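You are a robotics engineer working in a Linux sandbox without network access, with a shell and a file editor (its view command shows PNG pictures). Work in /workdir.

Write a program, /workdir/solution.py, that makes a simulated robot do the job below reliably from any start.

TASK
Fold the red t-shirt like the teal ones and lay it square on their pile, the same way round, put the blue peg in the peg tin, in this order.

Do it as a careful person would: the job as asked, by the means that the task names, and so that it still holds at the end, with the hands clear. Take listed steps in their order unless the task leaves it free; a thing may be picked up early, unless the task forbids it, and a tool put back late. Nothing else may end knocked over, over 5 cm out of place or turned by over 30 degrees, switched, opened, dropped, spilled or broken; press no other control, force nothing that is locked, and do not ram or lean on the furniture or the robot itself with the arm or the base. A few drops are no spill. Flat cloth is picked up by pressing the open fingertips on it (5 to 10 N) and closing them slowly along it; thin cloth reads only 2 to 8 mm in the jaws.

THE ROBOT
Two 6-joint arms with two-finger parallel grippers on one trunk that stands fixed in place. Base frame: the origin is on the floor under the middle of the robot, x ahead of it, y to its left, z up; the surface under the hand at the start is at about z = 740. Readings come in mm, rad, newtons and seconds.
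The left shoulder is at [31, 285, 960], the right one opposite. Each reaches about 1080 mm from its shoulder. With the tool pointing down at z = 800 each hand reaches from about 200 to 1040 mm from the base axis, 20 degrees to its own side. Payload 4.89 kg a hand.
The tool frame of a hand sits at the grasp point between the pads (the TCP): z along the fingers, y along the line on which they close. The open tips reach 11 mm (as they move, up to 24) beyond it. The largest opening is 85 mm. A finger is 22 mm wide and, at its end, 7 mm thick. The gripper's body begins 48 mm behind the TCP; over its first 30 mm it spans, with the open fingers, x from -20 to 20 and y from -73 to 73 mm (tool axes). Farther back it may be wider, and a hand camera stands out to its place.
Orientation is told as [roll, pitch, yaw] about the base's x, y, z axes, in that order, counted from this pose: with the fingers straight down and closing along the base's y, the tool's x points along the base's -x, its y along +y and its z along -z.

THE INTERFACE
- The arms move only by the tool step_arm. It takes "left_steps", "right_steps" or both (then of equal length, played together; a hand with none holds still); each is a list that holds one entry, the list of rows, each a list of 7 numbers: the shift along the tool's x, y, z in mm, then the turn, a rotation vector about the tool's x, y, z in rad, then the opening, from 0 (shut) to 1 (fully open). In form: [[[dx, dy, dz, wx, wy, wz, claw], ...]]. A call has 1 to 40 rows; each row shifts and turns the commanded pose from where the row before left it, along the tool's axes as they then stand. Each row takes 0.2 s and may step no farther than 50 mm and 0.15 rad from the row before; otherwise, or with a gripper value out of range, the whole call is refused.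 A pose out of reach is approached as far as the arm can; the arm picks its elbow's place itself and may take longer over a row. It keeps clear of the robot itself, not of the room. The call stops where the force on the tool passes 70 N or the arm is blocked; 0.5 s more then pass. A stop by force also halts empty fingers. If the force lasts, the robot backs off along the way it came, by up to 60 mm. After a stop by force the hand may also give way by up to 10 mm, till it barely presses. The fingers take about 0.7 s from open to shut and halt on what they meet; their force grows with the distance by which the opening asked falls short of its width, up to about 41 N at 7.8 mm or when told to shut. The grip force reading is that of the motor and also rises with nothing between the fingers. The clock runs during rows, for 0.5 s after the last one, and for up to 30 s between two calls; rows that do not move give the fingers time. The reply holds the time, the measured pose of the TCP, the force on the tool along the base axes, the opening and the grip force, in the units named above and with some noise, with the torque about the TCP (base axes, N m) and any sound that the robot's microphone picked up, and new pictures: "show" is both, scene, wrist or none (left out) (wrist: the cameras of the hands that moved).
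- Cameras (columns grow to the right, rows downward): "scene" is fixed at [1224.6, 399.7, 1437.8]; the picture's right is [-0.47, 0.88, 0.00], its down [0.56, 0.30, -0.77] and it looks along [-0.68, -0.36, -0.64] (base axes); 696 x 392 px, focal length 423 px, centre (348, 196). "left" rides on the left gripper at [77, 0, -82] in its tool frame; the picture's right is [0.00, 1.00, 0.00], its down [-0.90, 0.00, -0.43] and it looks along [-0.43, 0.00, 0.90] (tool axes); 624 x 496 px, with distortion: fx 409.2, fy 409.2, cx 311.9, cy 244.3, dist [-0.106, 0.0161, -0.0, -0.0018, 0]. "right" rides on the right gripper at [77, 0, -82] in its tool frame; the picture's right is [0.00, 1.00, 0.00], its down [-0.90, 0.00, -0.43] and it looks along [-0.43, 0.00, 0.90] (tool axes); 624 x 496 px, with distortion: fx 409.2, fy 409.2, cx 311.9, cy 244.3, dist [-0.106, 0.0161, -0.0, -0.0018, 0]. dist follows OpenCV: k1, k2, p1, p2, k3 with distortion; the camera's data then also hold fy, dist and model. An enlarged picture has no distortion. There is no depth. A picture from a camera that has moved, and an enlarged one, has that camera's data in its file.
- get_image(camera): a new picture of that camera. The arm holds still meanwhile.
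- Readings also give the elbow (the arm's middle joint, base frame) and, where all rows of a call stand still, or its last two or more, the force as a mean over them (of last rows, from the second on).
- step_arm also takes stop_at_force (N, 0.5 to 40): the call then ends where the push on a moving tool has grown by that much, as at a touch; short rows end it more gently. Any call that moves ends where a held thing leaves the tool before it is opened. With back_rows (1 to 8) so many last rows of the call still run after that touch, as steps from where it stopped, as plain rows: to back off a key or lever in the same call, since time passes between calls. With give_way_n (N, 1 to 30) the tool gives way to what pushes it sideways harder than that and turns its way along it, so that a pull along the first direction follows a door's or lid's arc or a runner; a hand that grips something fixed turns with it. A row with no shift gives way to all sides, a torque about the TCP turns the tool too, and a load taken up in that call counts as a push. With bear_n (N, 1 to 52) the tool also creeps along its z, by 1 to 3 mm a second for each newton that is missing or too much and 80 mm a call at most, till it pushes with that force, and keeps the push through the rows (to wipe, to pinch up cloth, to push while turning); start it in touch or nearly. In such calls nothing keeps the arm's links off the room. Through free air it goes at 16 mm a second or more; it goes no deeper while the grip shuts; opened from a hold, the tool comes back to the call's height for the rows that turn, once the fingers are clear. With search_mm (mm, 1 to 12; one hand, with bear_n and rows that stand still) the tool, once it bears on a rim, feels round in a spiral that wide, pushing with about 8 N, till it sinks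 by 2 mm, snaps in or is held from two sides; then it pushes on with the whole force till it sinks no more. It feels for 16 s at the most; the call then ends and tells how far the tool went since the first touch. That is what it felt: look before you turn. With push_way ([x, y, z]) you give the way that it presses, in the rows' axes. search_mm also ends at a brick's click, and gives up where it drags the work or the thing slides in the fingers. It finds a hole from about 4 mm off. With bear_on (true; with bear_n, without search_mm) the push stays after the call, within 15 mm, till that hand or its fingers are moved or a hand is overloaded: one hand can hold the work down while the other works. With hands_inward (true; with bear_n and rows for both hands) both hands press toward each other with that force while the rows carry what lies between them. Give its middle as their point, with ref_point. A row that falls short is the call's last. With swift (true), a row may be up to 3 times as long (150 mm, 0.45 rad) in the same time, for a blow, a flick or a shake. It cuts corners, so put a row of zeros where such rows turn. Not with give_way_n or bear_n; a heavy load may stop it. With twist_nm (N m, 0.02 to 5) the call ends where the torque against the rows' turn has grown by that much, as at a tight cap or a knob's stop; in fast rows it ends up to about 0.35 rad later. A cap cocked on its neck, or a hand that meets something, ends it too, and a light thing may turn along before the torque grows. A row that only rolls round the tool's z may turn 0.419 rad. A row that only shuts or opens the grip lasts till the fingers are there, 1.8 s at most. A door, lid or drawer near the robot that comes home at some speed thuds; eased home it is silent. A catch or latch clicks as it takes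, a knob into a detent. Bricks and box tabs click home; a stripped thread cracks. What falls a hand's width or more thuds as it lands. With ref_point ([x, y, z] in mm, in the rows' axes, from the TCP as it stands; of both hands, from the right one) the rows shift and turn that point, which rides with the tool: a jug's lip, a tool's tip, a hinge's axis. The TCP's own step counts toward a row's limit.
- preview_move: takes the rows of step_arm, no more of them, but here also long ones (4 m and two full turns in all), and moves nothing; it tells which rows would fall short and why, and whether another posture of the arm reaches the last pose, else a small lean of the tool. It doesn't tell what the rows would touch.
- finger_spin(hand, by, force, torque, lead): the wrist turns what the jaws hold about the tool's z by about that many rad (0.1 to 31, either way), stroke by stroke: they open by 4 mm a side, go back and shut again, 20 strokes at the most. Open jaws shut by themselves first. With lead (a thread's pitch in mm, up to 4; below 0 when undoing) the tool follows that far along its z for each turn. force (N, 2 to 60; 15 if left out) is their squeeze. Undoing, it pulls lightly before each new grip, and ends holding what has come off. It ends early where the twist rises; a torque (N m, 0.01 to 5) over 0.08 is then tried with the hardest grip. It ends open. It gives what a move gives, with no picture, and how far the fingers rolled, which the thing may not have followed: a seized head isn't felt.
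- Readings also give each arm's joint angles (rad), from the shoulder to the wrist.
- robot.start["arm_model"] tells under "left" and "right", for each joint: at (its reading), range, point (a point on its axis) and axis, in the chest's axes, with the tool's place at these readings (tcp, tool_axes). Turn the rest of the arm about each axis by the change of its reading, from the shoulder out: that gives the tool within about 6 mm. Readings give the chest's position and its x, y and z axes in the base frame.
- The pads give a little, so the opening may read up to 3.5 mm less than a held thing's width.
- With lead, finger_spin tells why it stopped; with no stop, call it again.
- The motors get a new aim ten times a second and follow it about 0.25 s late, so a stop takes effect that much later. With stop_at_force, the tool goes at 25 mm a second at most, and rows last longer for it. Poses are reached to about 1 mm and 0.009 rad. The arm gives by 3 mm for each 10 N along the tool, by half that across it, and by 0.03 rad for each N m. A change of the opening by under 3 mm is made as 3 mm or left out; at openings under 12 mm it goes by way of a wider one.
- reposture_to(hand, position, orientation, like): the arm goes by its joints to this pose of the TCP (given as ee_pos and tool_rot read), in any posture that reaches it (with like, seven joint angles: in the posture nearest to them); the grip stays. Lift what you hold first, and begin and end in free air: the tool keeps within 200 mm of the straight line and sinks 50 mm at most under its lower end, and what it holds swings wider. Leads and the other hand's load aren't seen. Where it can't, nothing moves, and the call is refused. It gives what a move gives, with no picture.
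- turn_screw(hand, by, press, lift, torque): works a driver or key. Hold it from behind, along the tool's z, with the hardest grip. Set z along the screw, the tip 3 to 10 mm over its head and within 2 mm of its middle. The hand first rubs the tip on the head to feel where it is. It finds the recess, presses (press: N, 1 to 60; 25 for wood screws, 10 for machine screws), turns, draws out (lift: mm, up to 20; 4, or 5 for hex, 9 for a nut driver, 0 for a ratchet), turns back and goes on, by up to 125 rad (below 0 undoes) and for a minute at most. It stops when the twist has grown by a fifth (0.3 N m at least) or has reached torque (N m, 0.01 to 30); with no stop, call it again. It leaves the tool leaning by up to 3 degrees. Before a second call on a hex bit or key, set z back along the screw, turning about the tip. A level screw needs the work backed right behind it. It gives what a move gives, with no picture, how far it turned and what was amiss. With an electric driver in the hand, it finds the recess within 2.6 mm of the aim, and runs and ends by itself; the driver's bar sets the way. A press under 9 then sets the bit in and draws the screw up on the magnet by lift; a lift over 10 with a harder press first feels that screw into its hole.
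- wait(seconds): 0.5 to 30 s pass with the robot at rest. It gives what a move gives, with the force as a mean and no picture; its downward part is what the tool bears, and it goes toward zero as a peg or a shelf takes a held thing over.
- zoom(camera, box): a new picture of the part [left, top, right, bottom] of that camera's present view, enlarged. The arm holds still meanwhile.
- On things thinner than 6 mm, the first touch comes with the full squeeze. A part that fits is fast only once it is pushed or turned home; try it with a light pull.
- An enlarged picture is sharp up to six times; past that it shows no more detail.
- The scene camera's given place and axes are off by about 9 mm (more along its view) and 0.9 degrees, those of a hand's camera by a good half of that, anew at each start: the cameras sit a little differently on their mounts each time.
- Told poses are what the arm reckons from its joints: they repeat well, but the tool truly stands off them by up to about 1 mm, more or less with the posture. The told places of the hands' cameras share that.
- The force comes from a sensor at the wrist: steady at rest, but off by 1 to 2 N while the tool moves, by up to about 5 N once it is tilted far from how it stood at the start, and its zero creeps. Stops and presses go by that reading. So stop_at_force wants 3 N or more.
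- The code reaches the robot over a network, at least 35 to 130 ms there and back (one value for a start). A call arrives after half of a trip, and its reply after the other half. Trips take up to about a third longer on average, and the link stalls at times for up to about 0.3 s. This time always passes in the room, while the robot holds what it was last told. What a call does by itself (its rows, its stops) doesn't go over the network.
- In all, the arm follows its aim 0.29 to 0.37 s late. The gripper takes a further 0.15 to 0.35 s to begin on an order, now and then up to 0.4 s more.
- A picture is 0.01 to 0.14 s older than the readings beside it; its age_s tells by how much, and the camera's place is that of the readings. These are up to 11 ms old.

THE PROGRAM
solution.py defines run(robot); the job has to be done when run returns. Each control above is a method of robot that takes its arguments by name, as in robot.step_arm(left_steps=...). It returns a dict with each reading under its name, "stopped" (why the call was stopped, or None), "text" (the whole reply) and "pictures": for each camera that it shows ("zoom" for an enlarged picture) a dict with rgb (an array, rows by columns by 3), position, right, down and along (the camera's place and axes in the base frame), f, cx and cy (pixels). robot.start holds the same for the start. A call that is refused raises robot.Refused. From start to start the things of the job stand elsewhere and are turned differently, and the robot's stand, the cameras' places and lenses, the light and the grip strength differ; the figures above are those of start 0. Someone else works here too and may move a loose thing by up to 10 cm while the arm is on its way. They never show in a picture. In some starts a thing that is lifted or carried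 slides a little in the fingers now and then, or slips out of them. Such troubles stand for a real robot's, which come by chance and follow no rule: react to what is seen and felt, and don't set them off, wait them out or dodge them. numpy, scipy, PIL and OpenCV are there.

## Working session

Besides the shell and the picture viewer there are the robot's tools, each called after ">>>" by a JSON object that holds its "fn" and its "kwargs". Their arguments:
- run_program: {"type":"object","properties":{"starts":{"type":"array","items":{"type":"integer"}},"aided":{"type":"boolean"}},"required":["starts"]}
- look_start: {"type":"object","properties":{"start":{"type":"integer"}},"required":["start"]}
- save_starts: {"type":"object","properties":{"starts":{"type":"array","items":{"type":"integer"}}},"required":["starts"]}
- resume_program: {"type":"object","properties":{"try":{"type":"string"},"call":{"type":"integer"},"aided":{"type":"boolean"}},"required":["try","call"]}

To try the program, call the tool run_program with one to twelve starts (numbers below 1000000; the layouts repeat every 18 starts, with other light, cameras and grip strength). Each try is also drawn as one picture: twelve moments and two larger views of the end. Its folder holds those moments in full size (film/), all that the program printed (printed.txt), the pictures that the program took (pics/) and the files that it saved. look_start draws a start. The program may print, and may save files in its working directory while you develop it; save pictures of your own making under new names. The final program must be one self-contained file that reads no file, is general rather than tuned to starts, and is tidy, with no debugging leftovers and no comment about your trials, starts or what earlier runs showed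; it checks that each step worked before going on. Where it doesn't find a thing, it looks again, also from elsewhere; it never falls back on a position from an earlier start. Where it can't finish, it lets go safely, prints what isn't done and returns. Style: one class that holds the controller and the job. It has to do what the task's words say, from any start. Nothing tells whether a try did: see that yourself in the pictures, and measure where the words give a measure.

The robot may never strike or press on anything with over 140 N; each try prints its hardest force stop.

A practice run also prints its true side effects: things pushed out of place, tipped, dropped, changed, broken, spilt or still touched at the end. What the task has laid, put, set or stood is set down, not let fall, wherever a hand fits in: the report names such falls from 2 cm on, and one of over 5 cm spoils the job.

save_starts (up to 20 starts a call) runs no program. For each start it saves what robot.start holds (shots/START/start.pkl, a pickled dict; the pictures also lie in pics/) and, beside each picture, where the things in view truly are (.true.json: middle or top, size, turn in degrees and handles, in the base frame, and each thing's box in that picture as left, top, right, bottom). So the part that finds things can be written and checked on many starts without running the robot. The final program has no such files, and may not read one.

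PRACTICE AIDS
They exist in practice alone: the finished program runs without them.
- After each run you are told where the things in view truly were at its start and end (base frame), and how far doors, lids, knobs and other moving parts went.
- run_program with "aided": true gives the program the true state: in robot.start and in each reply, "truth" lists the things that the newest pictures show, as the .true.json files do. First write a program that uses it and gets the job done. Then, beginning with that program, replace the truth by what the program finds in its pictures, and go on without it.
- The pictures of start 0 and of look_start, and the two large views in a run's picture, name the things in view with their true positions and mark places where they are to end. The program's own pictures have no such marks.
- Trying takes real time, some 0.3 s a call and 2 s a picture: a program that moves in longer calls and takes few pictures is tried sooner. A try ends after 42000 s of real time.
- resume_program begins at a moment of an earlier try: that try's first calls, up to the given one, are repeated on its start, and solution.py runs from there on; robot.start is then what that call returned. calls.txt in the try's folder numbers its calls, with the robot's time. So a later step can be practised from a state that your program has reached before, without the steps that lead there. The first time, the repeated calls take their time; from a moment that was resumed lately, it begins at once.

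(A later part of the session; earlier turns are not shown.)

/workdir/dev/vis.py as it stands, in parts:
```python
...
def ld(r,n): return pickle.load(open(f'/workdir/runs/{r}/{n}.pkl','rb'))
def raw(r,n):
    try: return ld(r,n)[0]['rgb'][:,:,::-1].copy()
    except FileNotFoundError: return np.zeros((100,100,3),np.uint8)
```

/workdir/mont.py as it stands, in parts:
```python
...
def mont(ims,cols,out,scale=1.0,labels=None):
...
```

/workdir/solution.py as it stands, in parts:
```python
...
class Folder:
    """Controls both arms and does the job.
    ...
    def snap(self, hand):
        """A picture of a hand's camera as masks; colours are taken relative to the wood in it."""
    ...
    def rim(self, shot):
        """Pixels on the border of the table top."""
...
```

```bash
cd /workdir; cat dev/e3.py; echo ------; cat dev/base.py; echo -----; cat dev/fake.py; echo ----; cat dev/vis.py; cat mont.py
```

```text
HEAP={0:(842,307),1:(843,62),2:(810,512),3:(844,446),4:(716,388),5:(706,485),6:(651,518),7:(743,320),8:(767,304),9:(776,338),10:(779,367),11:(906,404),12:(752,435),13:(757,315),14:(766,305),15:(813,454),16:(873,470),17:(876,334)}
def yawfor(c,near):
    y=np.arctan2(c[1],c[0])-np.pi/2
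    return y+np.pi*np.round((near-y)/np.pi)
def run(robot):
    b=B(robot)
    t=b.red(); hc=np.array(t['centre'][:2])
    k=min(HEAP,key=lambda i:np.linalg.norm(hc-HEAP[i]))
    var={0:'Q1',7:'Q1',8:'Q1',16:'Q1',9:'Q2',10:'Q2',4:'Q2',6:'Q2',13:'P',14:'P',12:'Q3',5:'Q3'}[k]; mode=k%2
    b.say(k,var,mode)
    xn=hc[0]-430; yl=hc[1]+140; yc=yl-245
    F,N=[np.array(c[:2]) for c in t['own_corners'][2:]]
    d=unit(F-N); perp=np.array([-d[1],d[0]]); a0=np.arctan2(d[1],d[0])
    park=(at((450,min(yc-450,-250)),1150),rot(np.pi/2))
    b.go(left=(at(hc+[-10,0],1050),rot(0,0.2)),right=park,step=140,swift=True)
    b.pic(L,'heap'); b.zoom(L,[162,100,462,400],'heapz')
    def corners():
        b.pic('scene'); return [np.array(c) for c in b.red()['own_corners'][2:]]
    def look(name,c):
        b.go(left=(at((c[0]-30,c[1]),1230),rot(0,0.25),1),step=140,swift=True); b.pic(L,name)
    if var=='Q1':
        b.pinch({L:(F-d*5,a0)},mode=mode,over=930)
        legs=[(at(F,830),None,None,40)]
        for f in (0.33,0.66,1): 
            a=a0+(-1.65-a0)*f; legs.append((at(N+pol(a)*(215+150*f),850 if f<1 else 800),rot(a)))
        legs+=[(at(legs[-1][0],768),None,None,30),(None,None,0.7),(at(legs[-1][0],900),)]
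        b.go(left=legs)
    if var=='Q2':
        b.go(left=[(at(hc,930),rot(a0),1,130),(at(hc,810),None,None,40),(None,None,0)],swift=True)
        tgt=np.array([xn+330,yc])
        b.go(left=[(at(hc,835),),(at(tgt,835),rot(-np.pi/2)),(at(tgt,815),),(None,None,1),(at(tgt,950),)])
    if var=='P':
        b.pinch({L:(N-d*5,a0)},mode=mode,over=930)
        tgt=F+pol(-2.25)*420
        b.go(left=[(at(N-d*30,800),),(at(tgt,790),rot(0.9)),(at(tgt,768),),(None,None,0.7),(at(tgt,900),)])
    if var=='Q3':
        b.pinch({L:(N-d*5,a0)},mode=mode,over=930)
        p0=np.array([xn+300,yl-480]); p1=np.array([xn+300,yl+60])
        b.go(left=[(at(N,1000),),(at((p0+N)/2,1320),rot(-np.pi/2)),(at(p0,1320),)],hold=3)
        b.pic('scene','hang1')
        b.go(left=[(at(p0+[0,60],1220),),(at(p1,850),)])
        b.go(right=(at((xn+250,yl-420),1150),rot(0,0.3)),step=140,swift=True); b.pic(R_,'mid')
        b.go(right=(at((xn+250,yl-420),1100),rot(np.pi/2)),step=140,swift=True)
    else: look('mid',(xn+300,yc))
    F,N=corners()
    if var=='P': F,N=N,F
    e=unit((N-F)[:2]); a=np.arctan2(e[1],e[0])
    spots={R_:(F[:2]+e*8,a)}
    if var!='Q3': spots[L]=(N[:2]-e*8,a-np.pi)
    b.pinch(spots,mode=mode,over=950)
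    x0=xn+20 if var=='P' else xn+500
    def both(x,z,sep,st=None): return {h:(at((x,yc+SIDE[h]*sep/2),z),rot(-SIDE[h]*np.pi/2),None,st) for h in SIDE}
    def seq(*ps): return {h:[p[h] for p in ps] for h in SIDE}
    up={h:(at(b.pose(h)[0],950),) for h in SIDE}
    xm=min(x0,720)
    b.go(**seq(up,both(xm,1230,440)),hold=2)
    b.pic('scene','hang2')
    b.go(**seq(both(xm,1230,600,6)),stop_at_force=3.5)
    sep=float(np.linalg.norm(b.pose(L)[0]-b.pose(R_)[0]))-15; b.say('sep',sep)
    b.pic('scene','hang3'); b.pic(L); b.pic(R_)
    if var=='P': b.go(**seq(both(x0,1200,sep),both(x0+60,1100,sep),both(x0+470,800,sep),both(x0+490,772,sep)))
    else: b.go(**seq(both(x0,1210,sep),both(x0-50,1100,sep),both(xn+70,800,sep),both(xn+50,772,sep)))
    b.pic('scene','laid')
    b.go(**{h:[(None,None,0.6),(at(b.pose(h)[0],900),)] for h in SIDE})
    b.go(right=park,left=(at((xn+260,yc),1250),rot(0,0.25),1),step=140,swift=True)
    b.pic(L,'flat'); b.pic('scene')
    print(k,var,mode,'real',round(time.time()-b.t0))
------
import time, pickle
import numpy as np, cv2
from scipy.spatial.transform import Rotation as Rot
R0=np.diag([-1.,1,-1]); UP=np.array([0,0,1.]); L,R_='left','right'; SIDE={'left':1,'right':-1}
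TZ=740
def rot(yaw=0,pitch=0,roll=0):
    return Rot.from_euler('xyz',[roll,pitch,yaw]).as_matrix()@R0
def unit(v): v=np.asarray(v,float); return v/max(np.linalg.norm(v),1e-9)
def at(xy,z): return np.array([xy[0],xy[1],z],float)
def pol(a): return np.array([np.cos(a),np.sin(a)])
def tipz(w): return 24-56.93+np.sqrt(57.15**2-(w/2-5)**2)
def stretch(h,p,a):
    s=SIDE[h]; W=p-242*a-np.array([60,420*s,960]); r=np.hypot(W[0],W[1])
    hd=np.arctan2(W[1],W[0])+s*np.arcsin(min(1,134/max(r,1)))
    n=np.array([-np.sin(hd),np.cos(hd),0]); u=unit(np.cross(a,n))
    V=W-100*u; V=V-n*(V@n)
    return np.linalg.norm(V)
def lean(h,p,Q,lim=800):
    if stretch(h,p,Q[:,2])<=lim: return Q
    o=unit([p[0]-60,p[1]-420*SIDE[h],0]); ax=np.cross(o,UP)
    lo,hi=0,1.5
    for _ in range(10):
        m=(lo+hi)/2
        if stretch(h,p,Rot.from_rotvec(ax*m).apply(Q[:,2]))<=lim: hi=m
        else: lo=m
    return Rot.from_rotvec(ax*hi).as_matrix()@Q
class B:
    def __init__(s,robot):
        s.r=robot; s.last=robot.start; s.n=0; s.f=open('log.txt','w'); s.t0=time.time()
        s.claw={h:min(1,s.last[h+'_gripper_width']/85) for h in SIDE}
        for h in s.claw:
            if s.claw[h]<0.2: s.claw[h]=0
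        s.nom={h:s.pose(h)[1] for h in SIDE}; s.truth=robot.start.get('truth')
    def say(s,*a): print(*a,file=s.f,flush=True)
    def pose(s,h):
        return np.array(s.last[h+'_ee_pos'],float),Rot.from_euler('xyz',s.last[h+'_tool_rot']).as_matrix()@R0
    def rows(s,h,way):
        p,R=s.pose(h); out=[]
        for q,Q,c in way:
            out.append([*map(float,R.T@(q-p)),*map(float,Rot.from_matrix(R.T@Q).as_rotvec()),float(c)])
            p,R=q,Q
        return out
    def play(s,ways,**kw):
        n=len(next(iter(ways.values())))
        for i in range(0,n,40):
            a={h+'_steps':[s.rows(h,w[i:i+40])] for h,w in ways.items()}
            s.last=s.r.step_arm(**a,**kw)
            for h,w in ways.items(): s.claw[h]=w[i:i+40][-1][2]
            s.log(ways,n)
            if s.last['stopped']: break
        return s.last
    def log(s,hs=SIDE,n=0):
        l=s.last
        s.say(f"[t={l['t']:.1f} real {time.time()-s.t0:.0f} n={n}]",*[f"{h[0]} {l[h+'_ee_pos']} rot {l[h+'_tool_rot']} F {l[h+'_force']} w {l[h+'_gripper_width']} g {l[h+'_grip_force']};" for h in hs],l['stopped'] or '',*[x for x in l['text'].split('\n') if ': [' not in x and x.split(':')[0] not in('t','left_gripper_width','right_gripper_width','left_grip_force','right_grip_force')])
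    def go(s,step=45,hold=0,**kw):
        """left=[(pos,R,claw,step),...] legs"""
        legs={h:kw.pop(h) for h in SIDE if h in kw}
        legs={h:(l if isinstance(l,list) else [l]) for h,l in legs.items()}
        cur={h:(s.pose(h)[0],s.nom[h],s.claw[h]) for h in legs}; ways={h:[] for h in legs}
        prev={h:s.pose(h) for h in legs}
        big=3 if kw.get('swift') else 1
        for k in range(max(map(len,legs.values()))):
            tg={}; st=step
            for h,l in legs.items():
                g=tuple(l[min(k,len(l)-1)])+(None,)*3
                p,R,c=cur[h]
                q=p if g[0] is None else np.array(g[0],float); Q=R if g[1] is None else g[1]; d=c if g[2] is None else g[2]
                if g[3] and k<len(l): st=g[3]
                tg[h]=(q,Q,d,Rot.from_matrix(R.T@Q).as_rotvec())
            M=60; fine={}; cost=np.zeros(M)
            for h in legs:
                p,R,c=cur[h];q,Q,d,w=tg[h]
                f=[prev[h]]
                for i in range(1,M+1):
                    x=p+(q-p)*i/M; f.append((x,lean(h,x,R@Rot.from_rotvec(w*i/M).as_matrix())))
                fine[h]=f
                cost=np.maximum(cost,[max(np.linalg.norm(b[0]-a[0])/min(st,48*big),Rot.from_matrix(a[1].T@b[1]).magnitude()/(0.14*big)) for a,b in zip(f,f[1:])])
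            cum=np.r_[0,np.cumsum(cost+1e-9)]; n=max(1,int(np.ceil(cum[-1]-1e-3)))
            for u in np.interp(np.arange(1,n+1)/n*cum[-1],cum,np.arange(M+1)):
                i=min(int(u),M-1); fr=u-i
                for h in legs:
                    a,b=fine[h][i:i+2]
                    ways[h].append((a[0]+(b[0]-a[0])*fr,a[1]@Rot.from_rotvec(Rot.from_matrix(a[1].T@b[1]).as_rotvec()*fr).as_matrix(),tg[h][2]))
            for h in legs: cur[h]=tg[h][:3]; prev[h]=fine[h][-1]
        for h in legs: ways[h]+= [ways[h][-1]]*hold; s.nom[h]=cur[h][1]
        return s.play(ways,**kw)
    def red(s):
        return next((x for x in (s.truth or []) if 'red' in x['name']),None)
    def pic(s,cam,name=None):
        r=s.r.get_image(camera=cam); p=r['pictures'][cam]
        s.truth=r.get('truth'); t=s.red() or {}
        s.say('pic',cam,name,{k:t.get(k) for k in('own_corners','neck','lies_open','top_z')})
        if name: pickle.dump((p,s.truth),open(name+'.pkl','wb'))
        return p
    def zoom(s,cam,box,name=None):
        r=s.r.zoom(camera=cam,box=[int(b) for b in box]); p=r['pictures']['zoom']
        if name: pickle.dump((p,r.get('truth')),open(name+'.pkl','wb'))
        return p
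    def pinch(s,spots,w=45,over=860,mode=0,press=0):
        """spots: hand -> (xy, yaw)"""
        legs={}
        for h,(xy,yaw) in spots.items():
            legs[h]=[(at(xy,over),rot(yaw),w/85,130),(at(xy,790),None,None,70),(at(xy,TZ+tipz(w)-press+0.5),None,None,14)]
        s.go(**legs,swift=True)
        for h in spots:
            pass
        cl=[0] if mode==0 else [w/85*0.55,0]
        ways={h:[(at(xy,TZ+tipz(c*85)-press-0.5),lean(h,at(xy,763),rot(yaw)),c) for c in cl] for h,(xy,yaw) in spots.items()}
        s.play(ways)
-----
"""Kinematic dry run: checks row limits and reach, moves nothing real."""
import sys,json,pickle,os,numpy as np
from scipy.spatial.transform import Rotation as Rot
R0=np.diag([-1.,1,-1])
class Fake:
    class Refused(Exception): pass
    def __init__(s,k,mod):
        s.start=pickle.load(open(f'/workdir/shots/{k}/start.pkl','rb')); s.mod=mod
        s.start['truth']=json.load(open(f'/workdir/shots/{k}/pics/000_scene.true.json'))['things']
        s.st=dict(s.start); s.st['text']=''
    def step_arm(s,swift=False,**kw):
        s.st=dict(s.st);m=3 if swift else 1
        for h in('left','right'):
            if h+'_steps' not in kw: continue
            rows=kw[h+'_steps'][0]; assert 1<=len(rows)<=40
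            p=np.array(s.st[h+'_ee_pos']);R=Rot.from_euler('xyz',s.st[h+'_tool_rot']).as_matrix()@R0
            for r in rows:
                r=np.array(r); assert np.linalg.norm(r[:3])<=50*m and np.linalg.norm(r[3:6])<=.15*m and 0<=r[6]<=1,(h,r)
                p=p+R@r[:3];R=R@Rot.from_rotvec(r[3:6]).as_matrix()
                if s.mod.stretch(h,p,R[:,2])>812: print('REACH',h,p)
            s.st[h+'_ee_pos']=p.round(1).tolist();s.st[h+'_tool_rot']=Rot.from_matrix(R@R0).as_euler('xyz').round(3).tolist();s.st[h+'_gripper_width']=max(4,85*r[6])
        s.st['t']+=0.6+0.2*len(rows); return s.st
    def get_image(s,camera): return s.st
    def wait(s,seconds): return s.st
    def zoom(s,camera,box): return dict(s.st,pictures={'zoom':s.start['pictures'][camera]})
if __name__=='__main__':
    sys.path.insert(0,'/workdir'); import solution
    os.makedirs('/tmp/dry',exist_ok=True); os.chdir('/tmp/dry')
    for k in sys.argv[1:]:
        f=Fake(int(k),solution); solution.run(f); print(k,'t',f.st['t'])
----
import numpy as np,cv2
def project(p,P):
    d=np.asarray(P,float)-p['position']
    z=d@p['along']; x=d@p['right']/z; y=d@p['down']/z
    if 'dist' in p:
        k1,k2,p1,p2,k3=p['dist']; r2=x*x+y*y
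        g=1+k1*r2+k2*r2**2+k3*r2**3
        x,y=x*g+2*p1*x*y+p2*(r2+2*x*x),y*g+p1*(r2+2*y*y)+2*p2*x*y
    return np.stack([p['cx']+p['f']*x,p['cy']+p.get('fy',p['f'])*y],-1),z
def ortho(p,z=740,x0=200,x1=1300,y0=-900,y1=800,s=2):
    X,Y=np.meshgrid(np.arange(x0,x1,s),np.arange(y0,y1,s),indexing='ij')
    uv,d=project(p,np.stack([X,Y,np.full(X.shape,z)],-1))
    uv[d<10]=-10
    return cv2.remap(p['rgb'][:,:,::-1].copy(),uv[...,0].astype('f4'),uv[...,1].astype('f4'),cv2.INTER_LINEAR)
import pickle,sys
sys.path.insert(0,'/workdir')
from mont import mont
def ld(r,n): return pickle.load(open(f'/workdir/runs/{r}/{n}.pkl','rb'))
def raw(r,n):
    try: return ld(r,n)[0]['rgb'][:,:,::-1].copy()
    except FileNotFoundError: return np.zeros((100,100,3),np.uint8)
import sys,cv2,numpy as np
def mont(ims,cols,out,scale=1.0,labels=None):
    ims=[cv2.imread(i) if isinstance(i,str) else i for i in ims]
    ims=[cv2.resize(i,None,fx=scale,fy=scale,interpolation=cv2.INTER_AREA) if scale!=1 else i.copy() for i in ims]
    h=max(i.shape[0] for i in ims);w=max(i.shape[1] for i in ims)
    rows=(len(ims)+cols-1)//cols
    M=np.zeros((rows*h,cols*w,3),np.uint8)
    for k,i in enumerate(ims):
        if labels: cv2.putText(i,str(labels[k]),(5,20),0,0.6,(0,255,255),2)
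        M[k//cols*h:k//cols*h+i.shape[0],k%cols*w:k%cols*w+i.shape[1]]=i
    cv2.imwrite(out,M)
if __name__=='__main__':
    import os
    mont(sys.argv[4:],int(sys.argv[2]),sys.argv[1],float(sys.argv[3]),[os.path.basename(a)[:-4] for a in sys.argv[4:]])
```

```bash
cd /workdir; ls runs/006_start1 runs/005_start0; cat runs/006_start1/log.txt | cut -c1-200; cat runs/005_start4/log.txt | cut -c1-220 | head -70
```

```text
runs/005_start0:
calls.txt
film
film.png
flat.pkl
hang2.pkl
hang3.pkl
heap.pkl
heapz.pkl
laid.pkl
log.txt
mid.pkl
pics
printed.txt
solution.py

runs/006_start1:
calls.txt
film
film.png
log.txt
p002_survey.pkl
p003_survey.pkl
p005_survey.pkl
p006_survey.pkl
p008_survey.pkl
p010_survey.pkl
p011_survey.pkl
p013_survey.pkl
p014_survey.pkl
p016_survey.pkl
p017_survey.pkl
p022_pile.pkl
p026_pile.pkl
p028_heap.pkl
p030_peg.pkl
p032_peg.pkl
p034_peg.pkl
p036_peg.pkl
p038_peg.pkl
p044_peg.pkl
p049_peg.pkl
p050_peg.pkl
pics
printed.txt
solution.py
#1 t=2.0 real 5 n=5 l [732, 297, 1260] F [0.5, 0.7, 0.4] w 85.2; r [756, -392, 1257] F [0.6, -0.1, 0.1] w 85.2;
#2 pic left survey
#3 pic right survey
#4 t=4.2 real 14 n=2 l [530, 340, 1243] F [-1.7, 0.5, 0.8] w 85.2; r [529, -460, 1244] F [0.6, -0.9, 0.6] w 85.2;
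#5 pic left survey
#6 pic right survey
#7 t=6.4 real 22 n=3 r [458, -758, 1245] F [0.9, -0.6, 0.0] w 85.2;
#8 pic right survey
#9 t=9.3 real 31 n=6 l [610, 106, 1204] F [-0.7, 0.1, 0.9] w 85.2; r [544, -887, 1204] F [0.0, -0.3, 0.0] w 85.2;
#10 pic left survey
#11 pic right survey
#12 t=11.7 real 40 n=4 l [543, 136, 944] F [-0.4, 0.3, 2.0] w 85.2; r [515, -1002, 945] F [0.8, -0.8, 0.5] w 85.2;
#13 pic left survey
#14 pic right survey
#15 t=14.4 real 49 n=5 l [507, 59, 1094] F [0.4, 0.8, 0.7] w 85.2; r [576, -880, 1094] F [0.4, 0.5, 0.5] w 85.2;
#16 pic left survey
#17 pic right survey
#18 t=16.8 real 58 n=8 l [538, 72, 776] F [-0.8, 0.6, 1.5] w 44.4;
#19 t=18.5 real 63 n=9 l [539, 72, 762] F [-1.0, 0.2, 1.7] w 44.4; stopped in row 6 (left hand): the force on the tool changed by as much as was asked; the commanded pose now lies on the row's line
#20 t=19.5 real 65 n=1 l [538, 72, 881] F [-0.6, 0.5, 0.3] w 44.4;
CAL left [  3.8  10.3 -44.6] [0.0055 0.0053 0.0176]
CAL right [ 0.5 -3.4  8.1] [-0.0026 -0.0099  0.0039]
RES edges {'near': np.float64(418.6), 'left': np.float64(218.1), 'right': np.float64(-1020.4)} 740.3 {'shirt': array([847.,  32.]), 'pile': array([ 621., -464.]), 'peg': array([ 525., -722.]), 'tin': 
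#21 t=21.1 real 69 n=4 r [626, -407, 1032] F [0.0, 0.0, 0.5] w 85.2;
#22 pic right pile
#23 t=23.0 real 75 n=3 r [632, -462, 842] F [0.2, 0.3, 0.9] w 44.0;
#24 t=25.4 real 83 n=19 r [632, -462, 814] F [0.2, 0.0, 0.1] w 44.0; stopped in row 9 (right hand): the force on the tool changed by as much as was asked; the commanded pose now lies on the row's lin
#25 t=27.3 real 90 n=3 r [631, -405, 1032] F [0.1, 0.4, 0.3] w 85.2;
#26 pic right pile
RES pile [ 631.8 -462.3] -2.3 [214. 181.] 52.3
#27 t=29.1 real 95 n=4 l [855, 82, 999] F [-0.4, 0.5, 0.8] w 85.2;
#28 pic left heap
#29 t=30.3 real 100 n=2 r [640, -629, 932] F [-0.1, 0.0, -0.4] w 85.2;
#30 pic right peg
RES tin [ 646.7 -687.8] 40 [105.  79.]
#31 t=31.3 real 104 n=1 r [530, -663, 931] F [0.0, -0.7, 1.2] w 85.2;
#32 pic right peg
RES peg [ 524.5 -719.8] -12 [71. 18.]
#33 t=33.0 real 110 n=1 r [639, -631, 933] F [-0.3, 0.5, -0.3] w 85.2;
#34 pic right peg
#35 t=34.8 real 115 n=1 r [534, -662, 932] F [-1.1, 0.3, 0.1] w 85.2;
#36 pic right peg
#37 t=37.2 real 122 n=4 r [554, -726, 880] F [0.5, -0.1, 0.4] w 85.2;
#38 pic right peg
#39 t=39.3 real 127 n=4 r [525, -719, 794] F [0.1, -0.8, 0.6] w 35.6;
#40 t=41.4 real 132 n=8 r [525, -720, 773] F [0.2, -0.4, 1.4] w 35.6; stopped in row 8 (right hand): the force on the tool changed by as much as was asked; the commanded pose now lies on the row's lin
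#41 t=43.0 real 137 n=2 r [525, -719, 778] F [-0.1, -0.4, 0.8] w 15.9;
#42 t=44.5 real 141 n=4 r [524, -719, 885] F [0.3, -0.5, 0.0] w 15.9;
#43 t=46.6 real 146 n=3 r [668, -669, 895] F [-0.9, 0.2, 0.3] w 15.9;
#44 pic right peg
#45 t=49.0 real 153 n=4 r [646, -688, 800] F [0.7, -0.8, 0.8] w 15.9;
#46 t=50.3 real 157 n=8 r [646, -688, 792] F [-0.1, 0.1, 1.7] w 15.9; stopped in row 4 (right hand): the force on the tool changed by as much as was asked; the commanded pose now lies on the row's lin
#47 t=52.6 real 161 n=6 r [646, -688, 893] F [0.2, -0.2, -0.5] w 30.0;
#48 t=54.3 real 164 n=2 r [702, -670, 932] F [0.5, 0.0, 0.3] w 85.2;
#49 pic right peg
#50 pic right peg
4 Q2 0
[t=1.7 real 5 n=4] l [705.3, 387.5, 1050.0] rot [-0.004, 0.199, -0.002] F [-0.7, 0.4, -0.1] w 85.1 g 0.1; r [449.6, -249.5, 1150.4] rot [-0.002, 0.002, 1.574] F [0.4, 0.3, -0.6] w 85.1 g 0.2; 
pic left heap {'own_corners': [[732.0, 316.0, 741.0], [703.0, 384.0, 741.0], [798.0, 459.0, 741.0], [644.0, 322.0, 741.0]], 'neck': [710.0, 467.0, 747.0], 'lies_open': 0.18, 'top_z': 872.0}
[t=7.4 real 242 n=6] l [716.5, 389.2, 810.3] rot [0.002, -0.002, 0.731] F [-0.5, 0.3, 0.4] w 7.7 g 22.6; 
[t=13.9 real 551 n=23] l [615.0, 283.7, 949.1] rot [-0.001, 0.002, -1.574] F [-0.6, -0.3, -0.4] w 85.1 g 0.3; 
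[t=15.4 real 557 n=4] l [557.0, 283.1, 1230.6] rot [-0.002, 0.243, 0.0] F [-0.4, 0.2, -0.1] w 85.1 g 0.1; 
pic left mid {'own_corners': [[605.0, 250.0, 741.0], [655.0, 296.0, 742.0], [748.0, 235.0, 741.0], [581.0, 329.0, 741.0]], 'neck': [746.0, 349.0, 754.0], 'lies_open': 0.24, 'top_z': 851.0}
pic scene None {'own_corners': [[605.0, 250.0, 741.0], [655.0, 296.0, 742.0], [748.0, 235.0, 741.0], [581.0, 329.0, 741.0]], 'neck': [746.0, 349.0, 754.0], 'lies_open': 0.24, 'top_z': 851.0}
[t=18.9 real 628 n=11] l [585.2, 325.4, 769.8] rot [-0.002, 0.002, -0.515] F [-2.5, -1.0, 19.6] w 46.7 g 4.1; r [742.3, 239.0, 767.2] rot [-0.159, 0.049, 2.625] F [-0.2, 0.0, 5.3] w 45.4 g 0.2; 
[t=20.5 real 742 n=1] r [740.9, 238.5, 766.2] rot [-0.159, 0.048, 2.625] F [-1.4, 0.0, 10.2] w 2.9 g 35.3; l [588.6, 323.4, 771.7] rot [-0.004, -0.009, -0.51] F [-6.7, -5.4, 41.4] w 8.0 g 14.2; 
[t=24.1 real 926 n=15] l [723.3, 500.3, 1213.6] rot [-0.009, 0.011, -1.572] F [-0.4, -0.4, -1.0] w 3.8 g 36.0; r [722.1, 61.8, 1223.5] rot [-0.224, -0.164, 1.588] F [-0.2, 0.3, -0.1] w 0.0 g 28.7; stopped in row 15 (righ
pic scene hang2 {'own_corners': [[731.0, 506.0, 960.0], [640.0, 482.0, 954.0], [700.0, 441.0, 942.0], [741.0, 530.0, 988.0]], 'neck': [729.0, 491.0, 1026.0], 'lies_open': 0.13, 'top_z': 1214.0}
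[t=28.3 real 1052 n=15] l [719.7, 583.6, 1230.1] rot [-0.002, -0.002, -1.569] F [0.0, -0.4, -0.5] w 3.8 g 36.3; r [719.8, -16.8, 1230.4] rot [-0.124, -0.077, 1.577] F [-0.4, 0.9, 0.3] w 0.0 g 27.7; 
sep 585.400083277809
pic scene hang3 {'own_corners': [[733.0, 603.0, 977.0], [676.0, 559.0, 961.0], [735.0, 511.0, 956.0], [745.0, 625.0, 1006.0]], 'neck': [734.0, 576.0, 1041.0], 'lies_open': 0.13, 'top_z': 1231.0}
pic left None {'own_corners': [[733.0, 605.0, 977.0], [676.0, 558.0, 961.0], [737.0, 509.0, 957.0], [745.0, 625.0, 1006.0]], 'neck': [734.0, 576.0, 1041.0], 'lies_open': 0.13, 'top_z': 1231.0}
pic right None {'own_corners': [[734.0, 607.0, 977.0], [676.0, 560.0, 961.0], [737.0, 512.0, 956.0], [746.0, 627.0, 1007.0]], 'neck': [735.0, 577.0, 1041.0], 'lies_open': 0.13, 'top_z': 1231.0}
[t=32.9 real 1171 n=17] l [337.7, 576.4, 771.9] rot [0.004, 0.0, -1.569] F [0.2, 1.8, 1.6] w 3.8 g 36.3; r [335.7, -11.4, 773.6] rot [0.004, 0.002, 1.568] F [1.1, -1.7, 3.5] w 0.0 g 27.9; 
pic scene laid {'own_corners': [[335.0, 566.0, 533.0], [423.0, 576.0, 581.0], [448.0, 606.0, 557.0], [319.0, 620.0, 555.0]], 'neck': [365.0, 590.0, 608.0], 'lies_open': 0.12, 'top_z': 775.0}
[t=35.3 real 1224 n=4] l [338.3, 575.9, 899.2] rot [-0.005, 0.0, -1.574] F [-0.2, -0.1, -0.1] w 50.9 g 0.2; r [335.1, -10.6, 899.3] rot [-0.002, 0.003, 1.573] F [0.3, 0.1, -0.6] w 51.2 g 0.0; 
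[t=38.0 real 1233 n=4] l [544.9, 283.8, 1250.4] rot [0.0, 0.244, -0.002] F [-1.7, 0.8, 0.2] w 84.8 g 0.0; r [450.2, -249.7, 1149.3] rot [-0.002, 0.003, 1.574] F [-0.1, 0.3, 0.0] w 51.2 g 0.1; 
pic left flat {'own_corners': [[314.0, 510.0, 3.0], [386.0, 560.0, 41.0], [426.0, 643.0, 1.0], [195.0, 595.0, 5.0]], 'neck': [324.0, 595.0, 3.0], 'lies_open': 0.25, 'top_z': 73.0}
pic scene None {'own_corners': [[314.0, 510.0, 3.0], [386.0, 560.0, 41.0], [426.0, 643.0, 1.0], [195.0, 595.0, 5.0]], 'neck': [324.0, 595.0, 3.0], 'lies_open': 0.25, 'top_z': 73.0}
```

```bash
cd /workdir; cat > /tmp/a.py <<'E'
import sys; sys.path.insert(0,'/workdir/dev')
from vis import *
ims=[]
for r in ('005_start0','005_start7','005_start8','005_start16'):
    for n in ('heap','mid','hang3','flat'): ims.append(cv2.resize(raw(r,n),(480,380)))
mont(ims,4,'/workdir/v/a.png')
E
python3 /tmp/a.py
```

```text
(no output)
```

View /workdir/v/a.png

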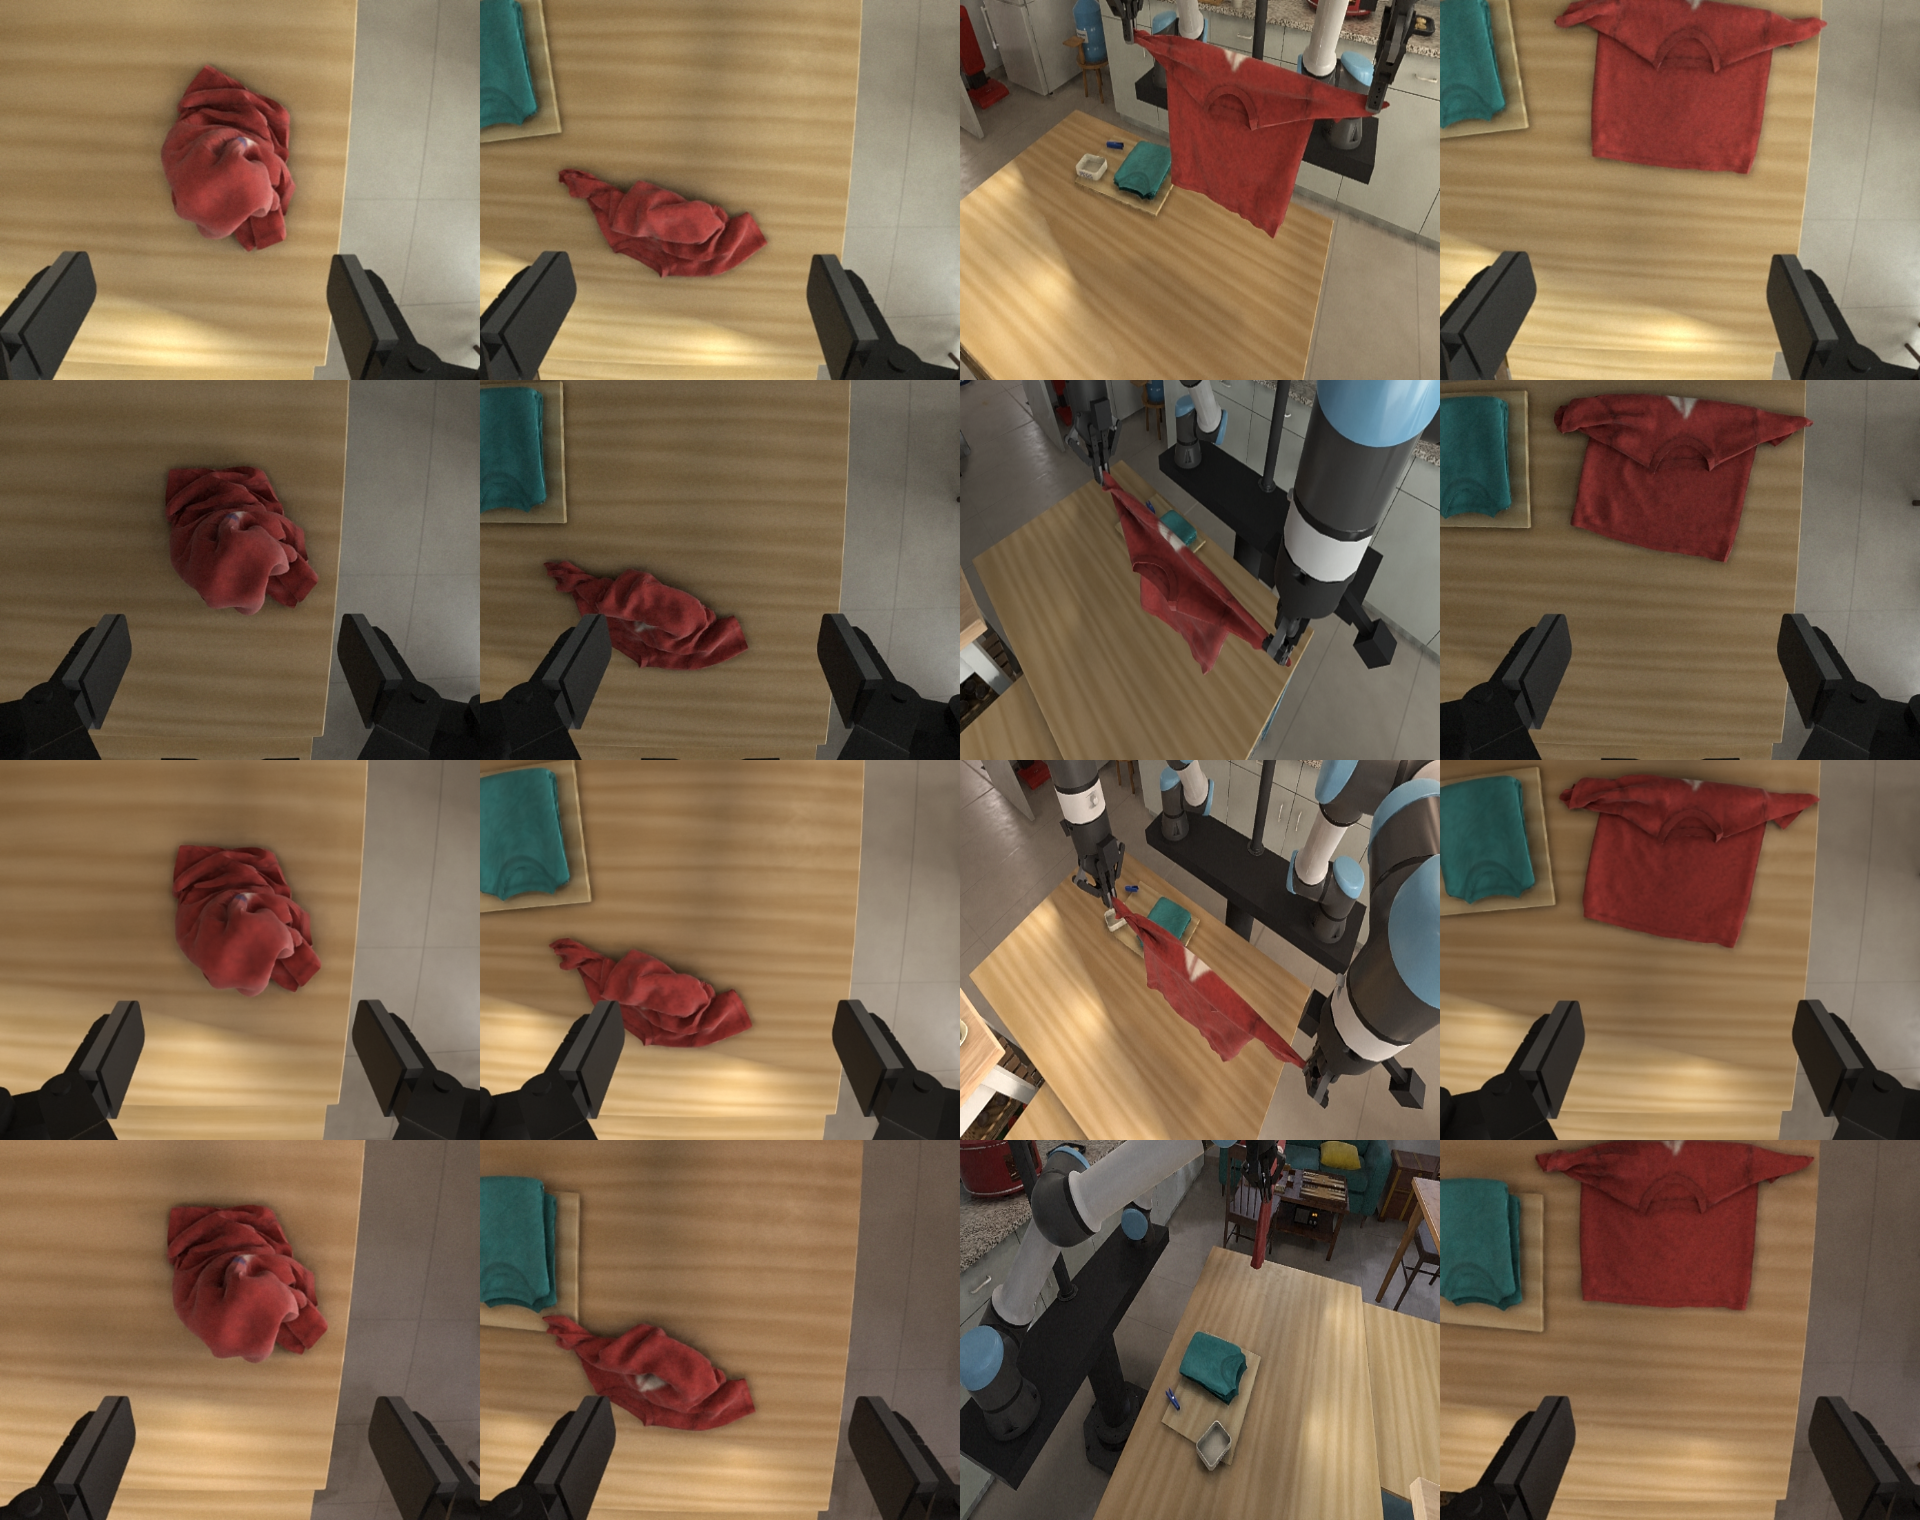

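```bash
cd /workdir; cat > /tmp/a.py <<'E'
import sys,glob; sys.path.insert(0,'/workdir/dev')
from vis import *
import solution
r='006_start1'
st=pickle.load(open('/workdir/shots/1/start.pkl','rb'))
class R:
    start=st
    def get_image(s,camera): return {'pictures':{camera:s.p}}
rb=R(); f=solution.Folder(rb)
ims=[]
for n in ('p002_survey','p005_survey','p010_survey','p013_survey','p016_survey','p026_pile'):
    p,tr,mount,pose,table=ld(r,n); rb.p=p
    h='left' if 'survey' in n else 'right'
    sh=f.snap(h); sh['pose']=pose
    im=p['rgb'][:,:,::-1].copy()
    if h=='left':
        for x,y in f.rim(sh): cv2.circle(im,(int(x),int(y)),1,(255,0,0),-1)
    else:
        c=cv2.findContours(sh['teal'].astype('u1'),0,1)[0]; cv2.drawContours(im,c,-1,(0,0,255),1)
    ims.append(im)
mont(ims,3,'/workdir/v/a.png')
E
python3 /tmp/a.py
```

```text
(no output)
```

View /workdir/v/a.png

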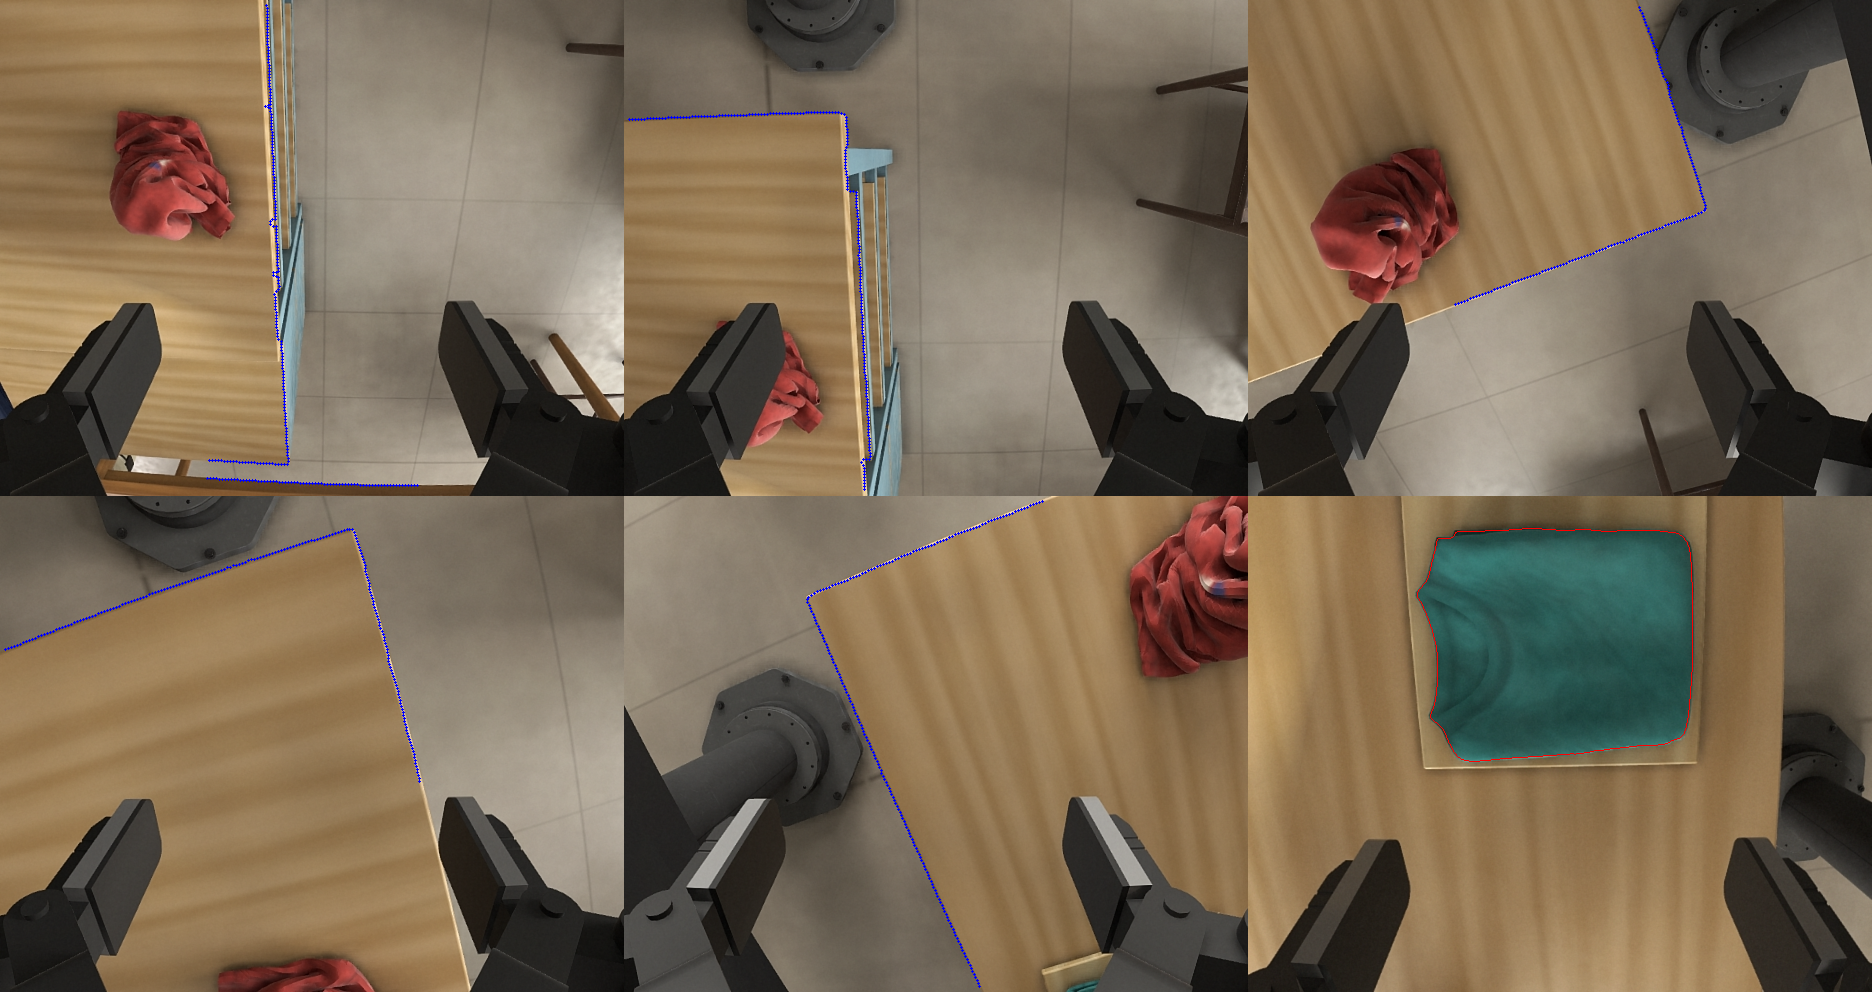

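```bash
cd /workdir; cat > /tmp/b.py <<'E'
import json,numpy as np
for k in range(18):
    T=json.load(open(f'shots/{k}/pics/000_scene.true.json'))['things']
    if k==0:
        for t in T: print(t)
    g=lambda s:[t for t in T if s in t['name']]
    red=g('red')[0]; teal=g('teal'); 
    print(k,'heap',np.round(red['centre'][:2]),'teal',[(np.round(t.get('centre',t.get('top'))[:2]).tolist(),t.get('turn')) for t in teal][-1:])
E
python3 /tmp/b.py
```

```text
{'name': 'red t-shirt', 'centre': [842.0, 307.0, 778.0], 'corners': [[961.0, 330.0, 746.0], [778.0, 379.0, 746.0], [720.0, 279.0, 747.0], [843.0, 233.0, 749.0]], 'top_z': 872.0, 'own_corners': [[819.0, 238.0, 741.0], [829.0, 311.0, 741.0], [948.0, 328.0, 741.0], [746.0, 287.0, 741.0]], 'lies_open': 0.19, 'neck': [876.0, 380.0, 747.0], 'box': [366, 302, 458, 392]}
{'name': 'blue peg', 'centre': [483.0, -414.0, 758.0], 'size': [72.0, 18.0, 16.0], 'yaw': 110.0, 'tilt': 0, 'foot_top_z': [750.0, 766.0], 'box': [212, 146, 238, 155]}
{'name': 'linen tin', 'top': [617.0, -414.0, 754.0], 'size': [94.0, 69.0], 'yaw': 100.0}
{'name': 'peg tin', 'centre': [617.0, -414.0, 764.0], 'size': [100.0, 75.0, 28.0], 'yaw': 100.0, 'tilt': 0, 'foot_top_z': [750.0, 778.0], 'box': [168, 158, 214, 186]}
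{'name': 'folded teal t-shirt', 'centre': [533.0, -210.0, 781.0], 'size': [189.0, 229.0, 21.0], 'yaw': -83.0, 'tilt': 0, 'foot_top_z': [771.0, 792.0], 'box': [222, 145, 314, 202]}
{'name': 'linen board', 'centre': [539.0, -280.0, 745.0], 'size': [360.0, 260.0, 10.0], 'yaw': -84.0, 'tilt': 0, 'foot_top_z': [740.0, 750.0], 'box': [165, 139, 329, 224]}
{'name': 'folded teal t-shirt', 'centre': [535.0, -214.0, 760.0], 'size': [189.0, 229.0, 21.0], 'yaw': -86.0, 'tilt': 0, 'foot_top_z': [748.0, 772.0], 'box': [222, 161, 315, 207]}
0 heap [842. 307.] teal [([535.0, -214.0], None)]
1 heap [843.  62.] teal []
2 heap [810. 512.] teal [([560.0, -49.0], None)]
3 heap [844. 446.] teal [([612.0, -62.0], None)]
4 heap [716. 388.] teal [([454.0, -112.0], None)]
5 heap [706. 485.] teal [([522.0, -72.0], None)]
6 heap [651. 518.] teal [([468.0, 18.0], None)]
7 heap [743. 320.] teal [([427.0, -191.0], None)]
8 heap [767. 304.] teal [([466.0, -174.0], None)]
9 heap [776. 338.] teal [([520.0, -166.0], None)]
10 heap [779. 367.] teal [([554.0, -146.0], None)]
11 heap [906. 404.] teal [([614.0, -130.0], None)]
12 heap [752. 435.] teal [([466.0, -126.0], None)]
13 heap [757. 315.] teal [([457.0, -189.0], None)]
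14 heap [766. 305.] teal [([544.0, -194.0], None)]
15 heap [813. 454.] teal [([553.0, -25.0], None)]
16 heap [873. 470.] teal [([661.0, -25.0], None)]
17 heap [876. 334.] teal [([627.0, -176.0], None)]
```

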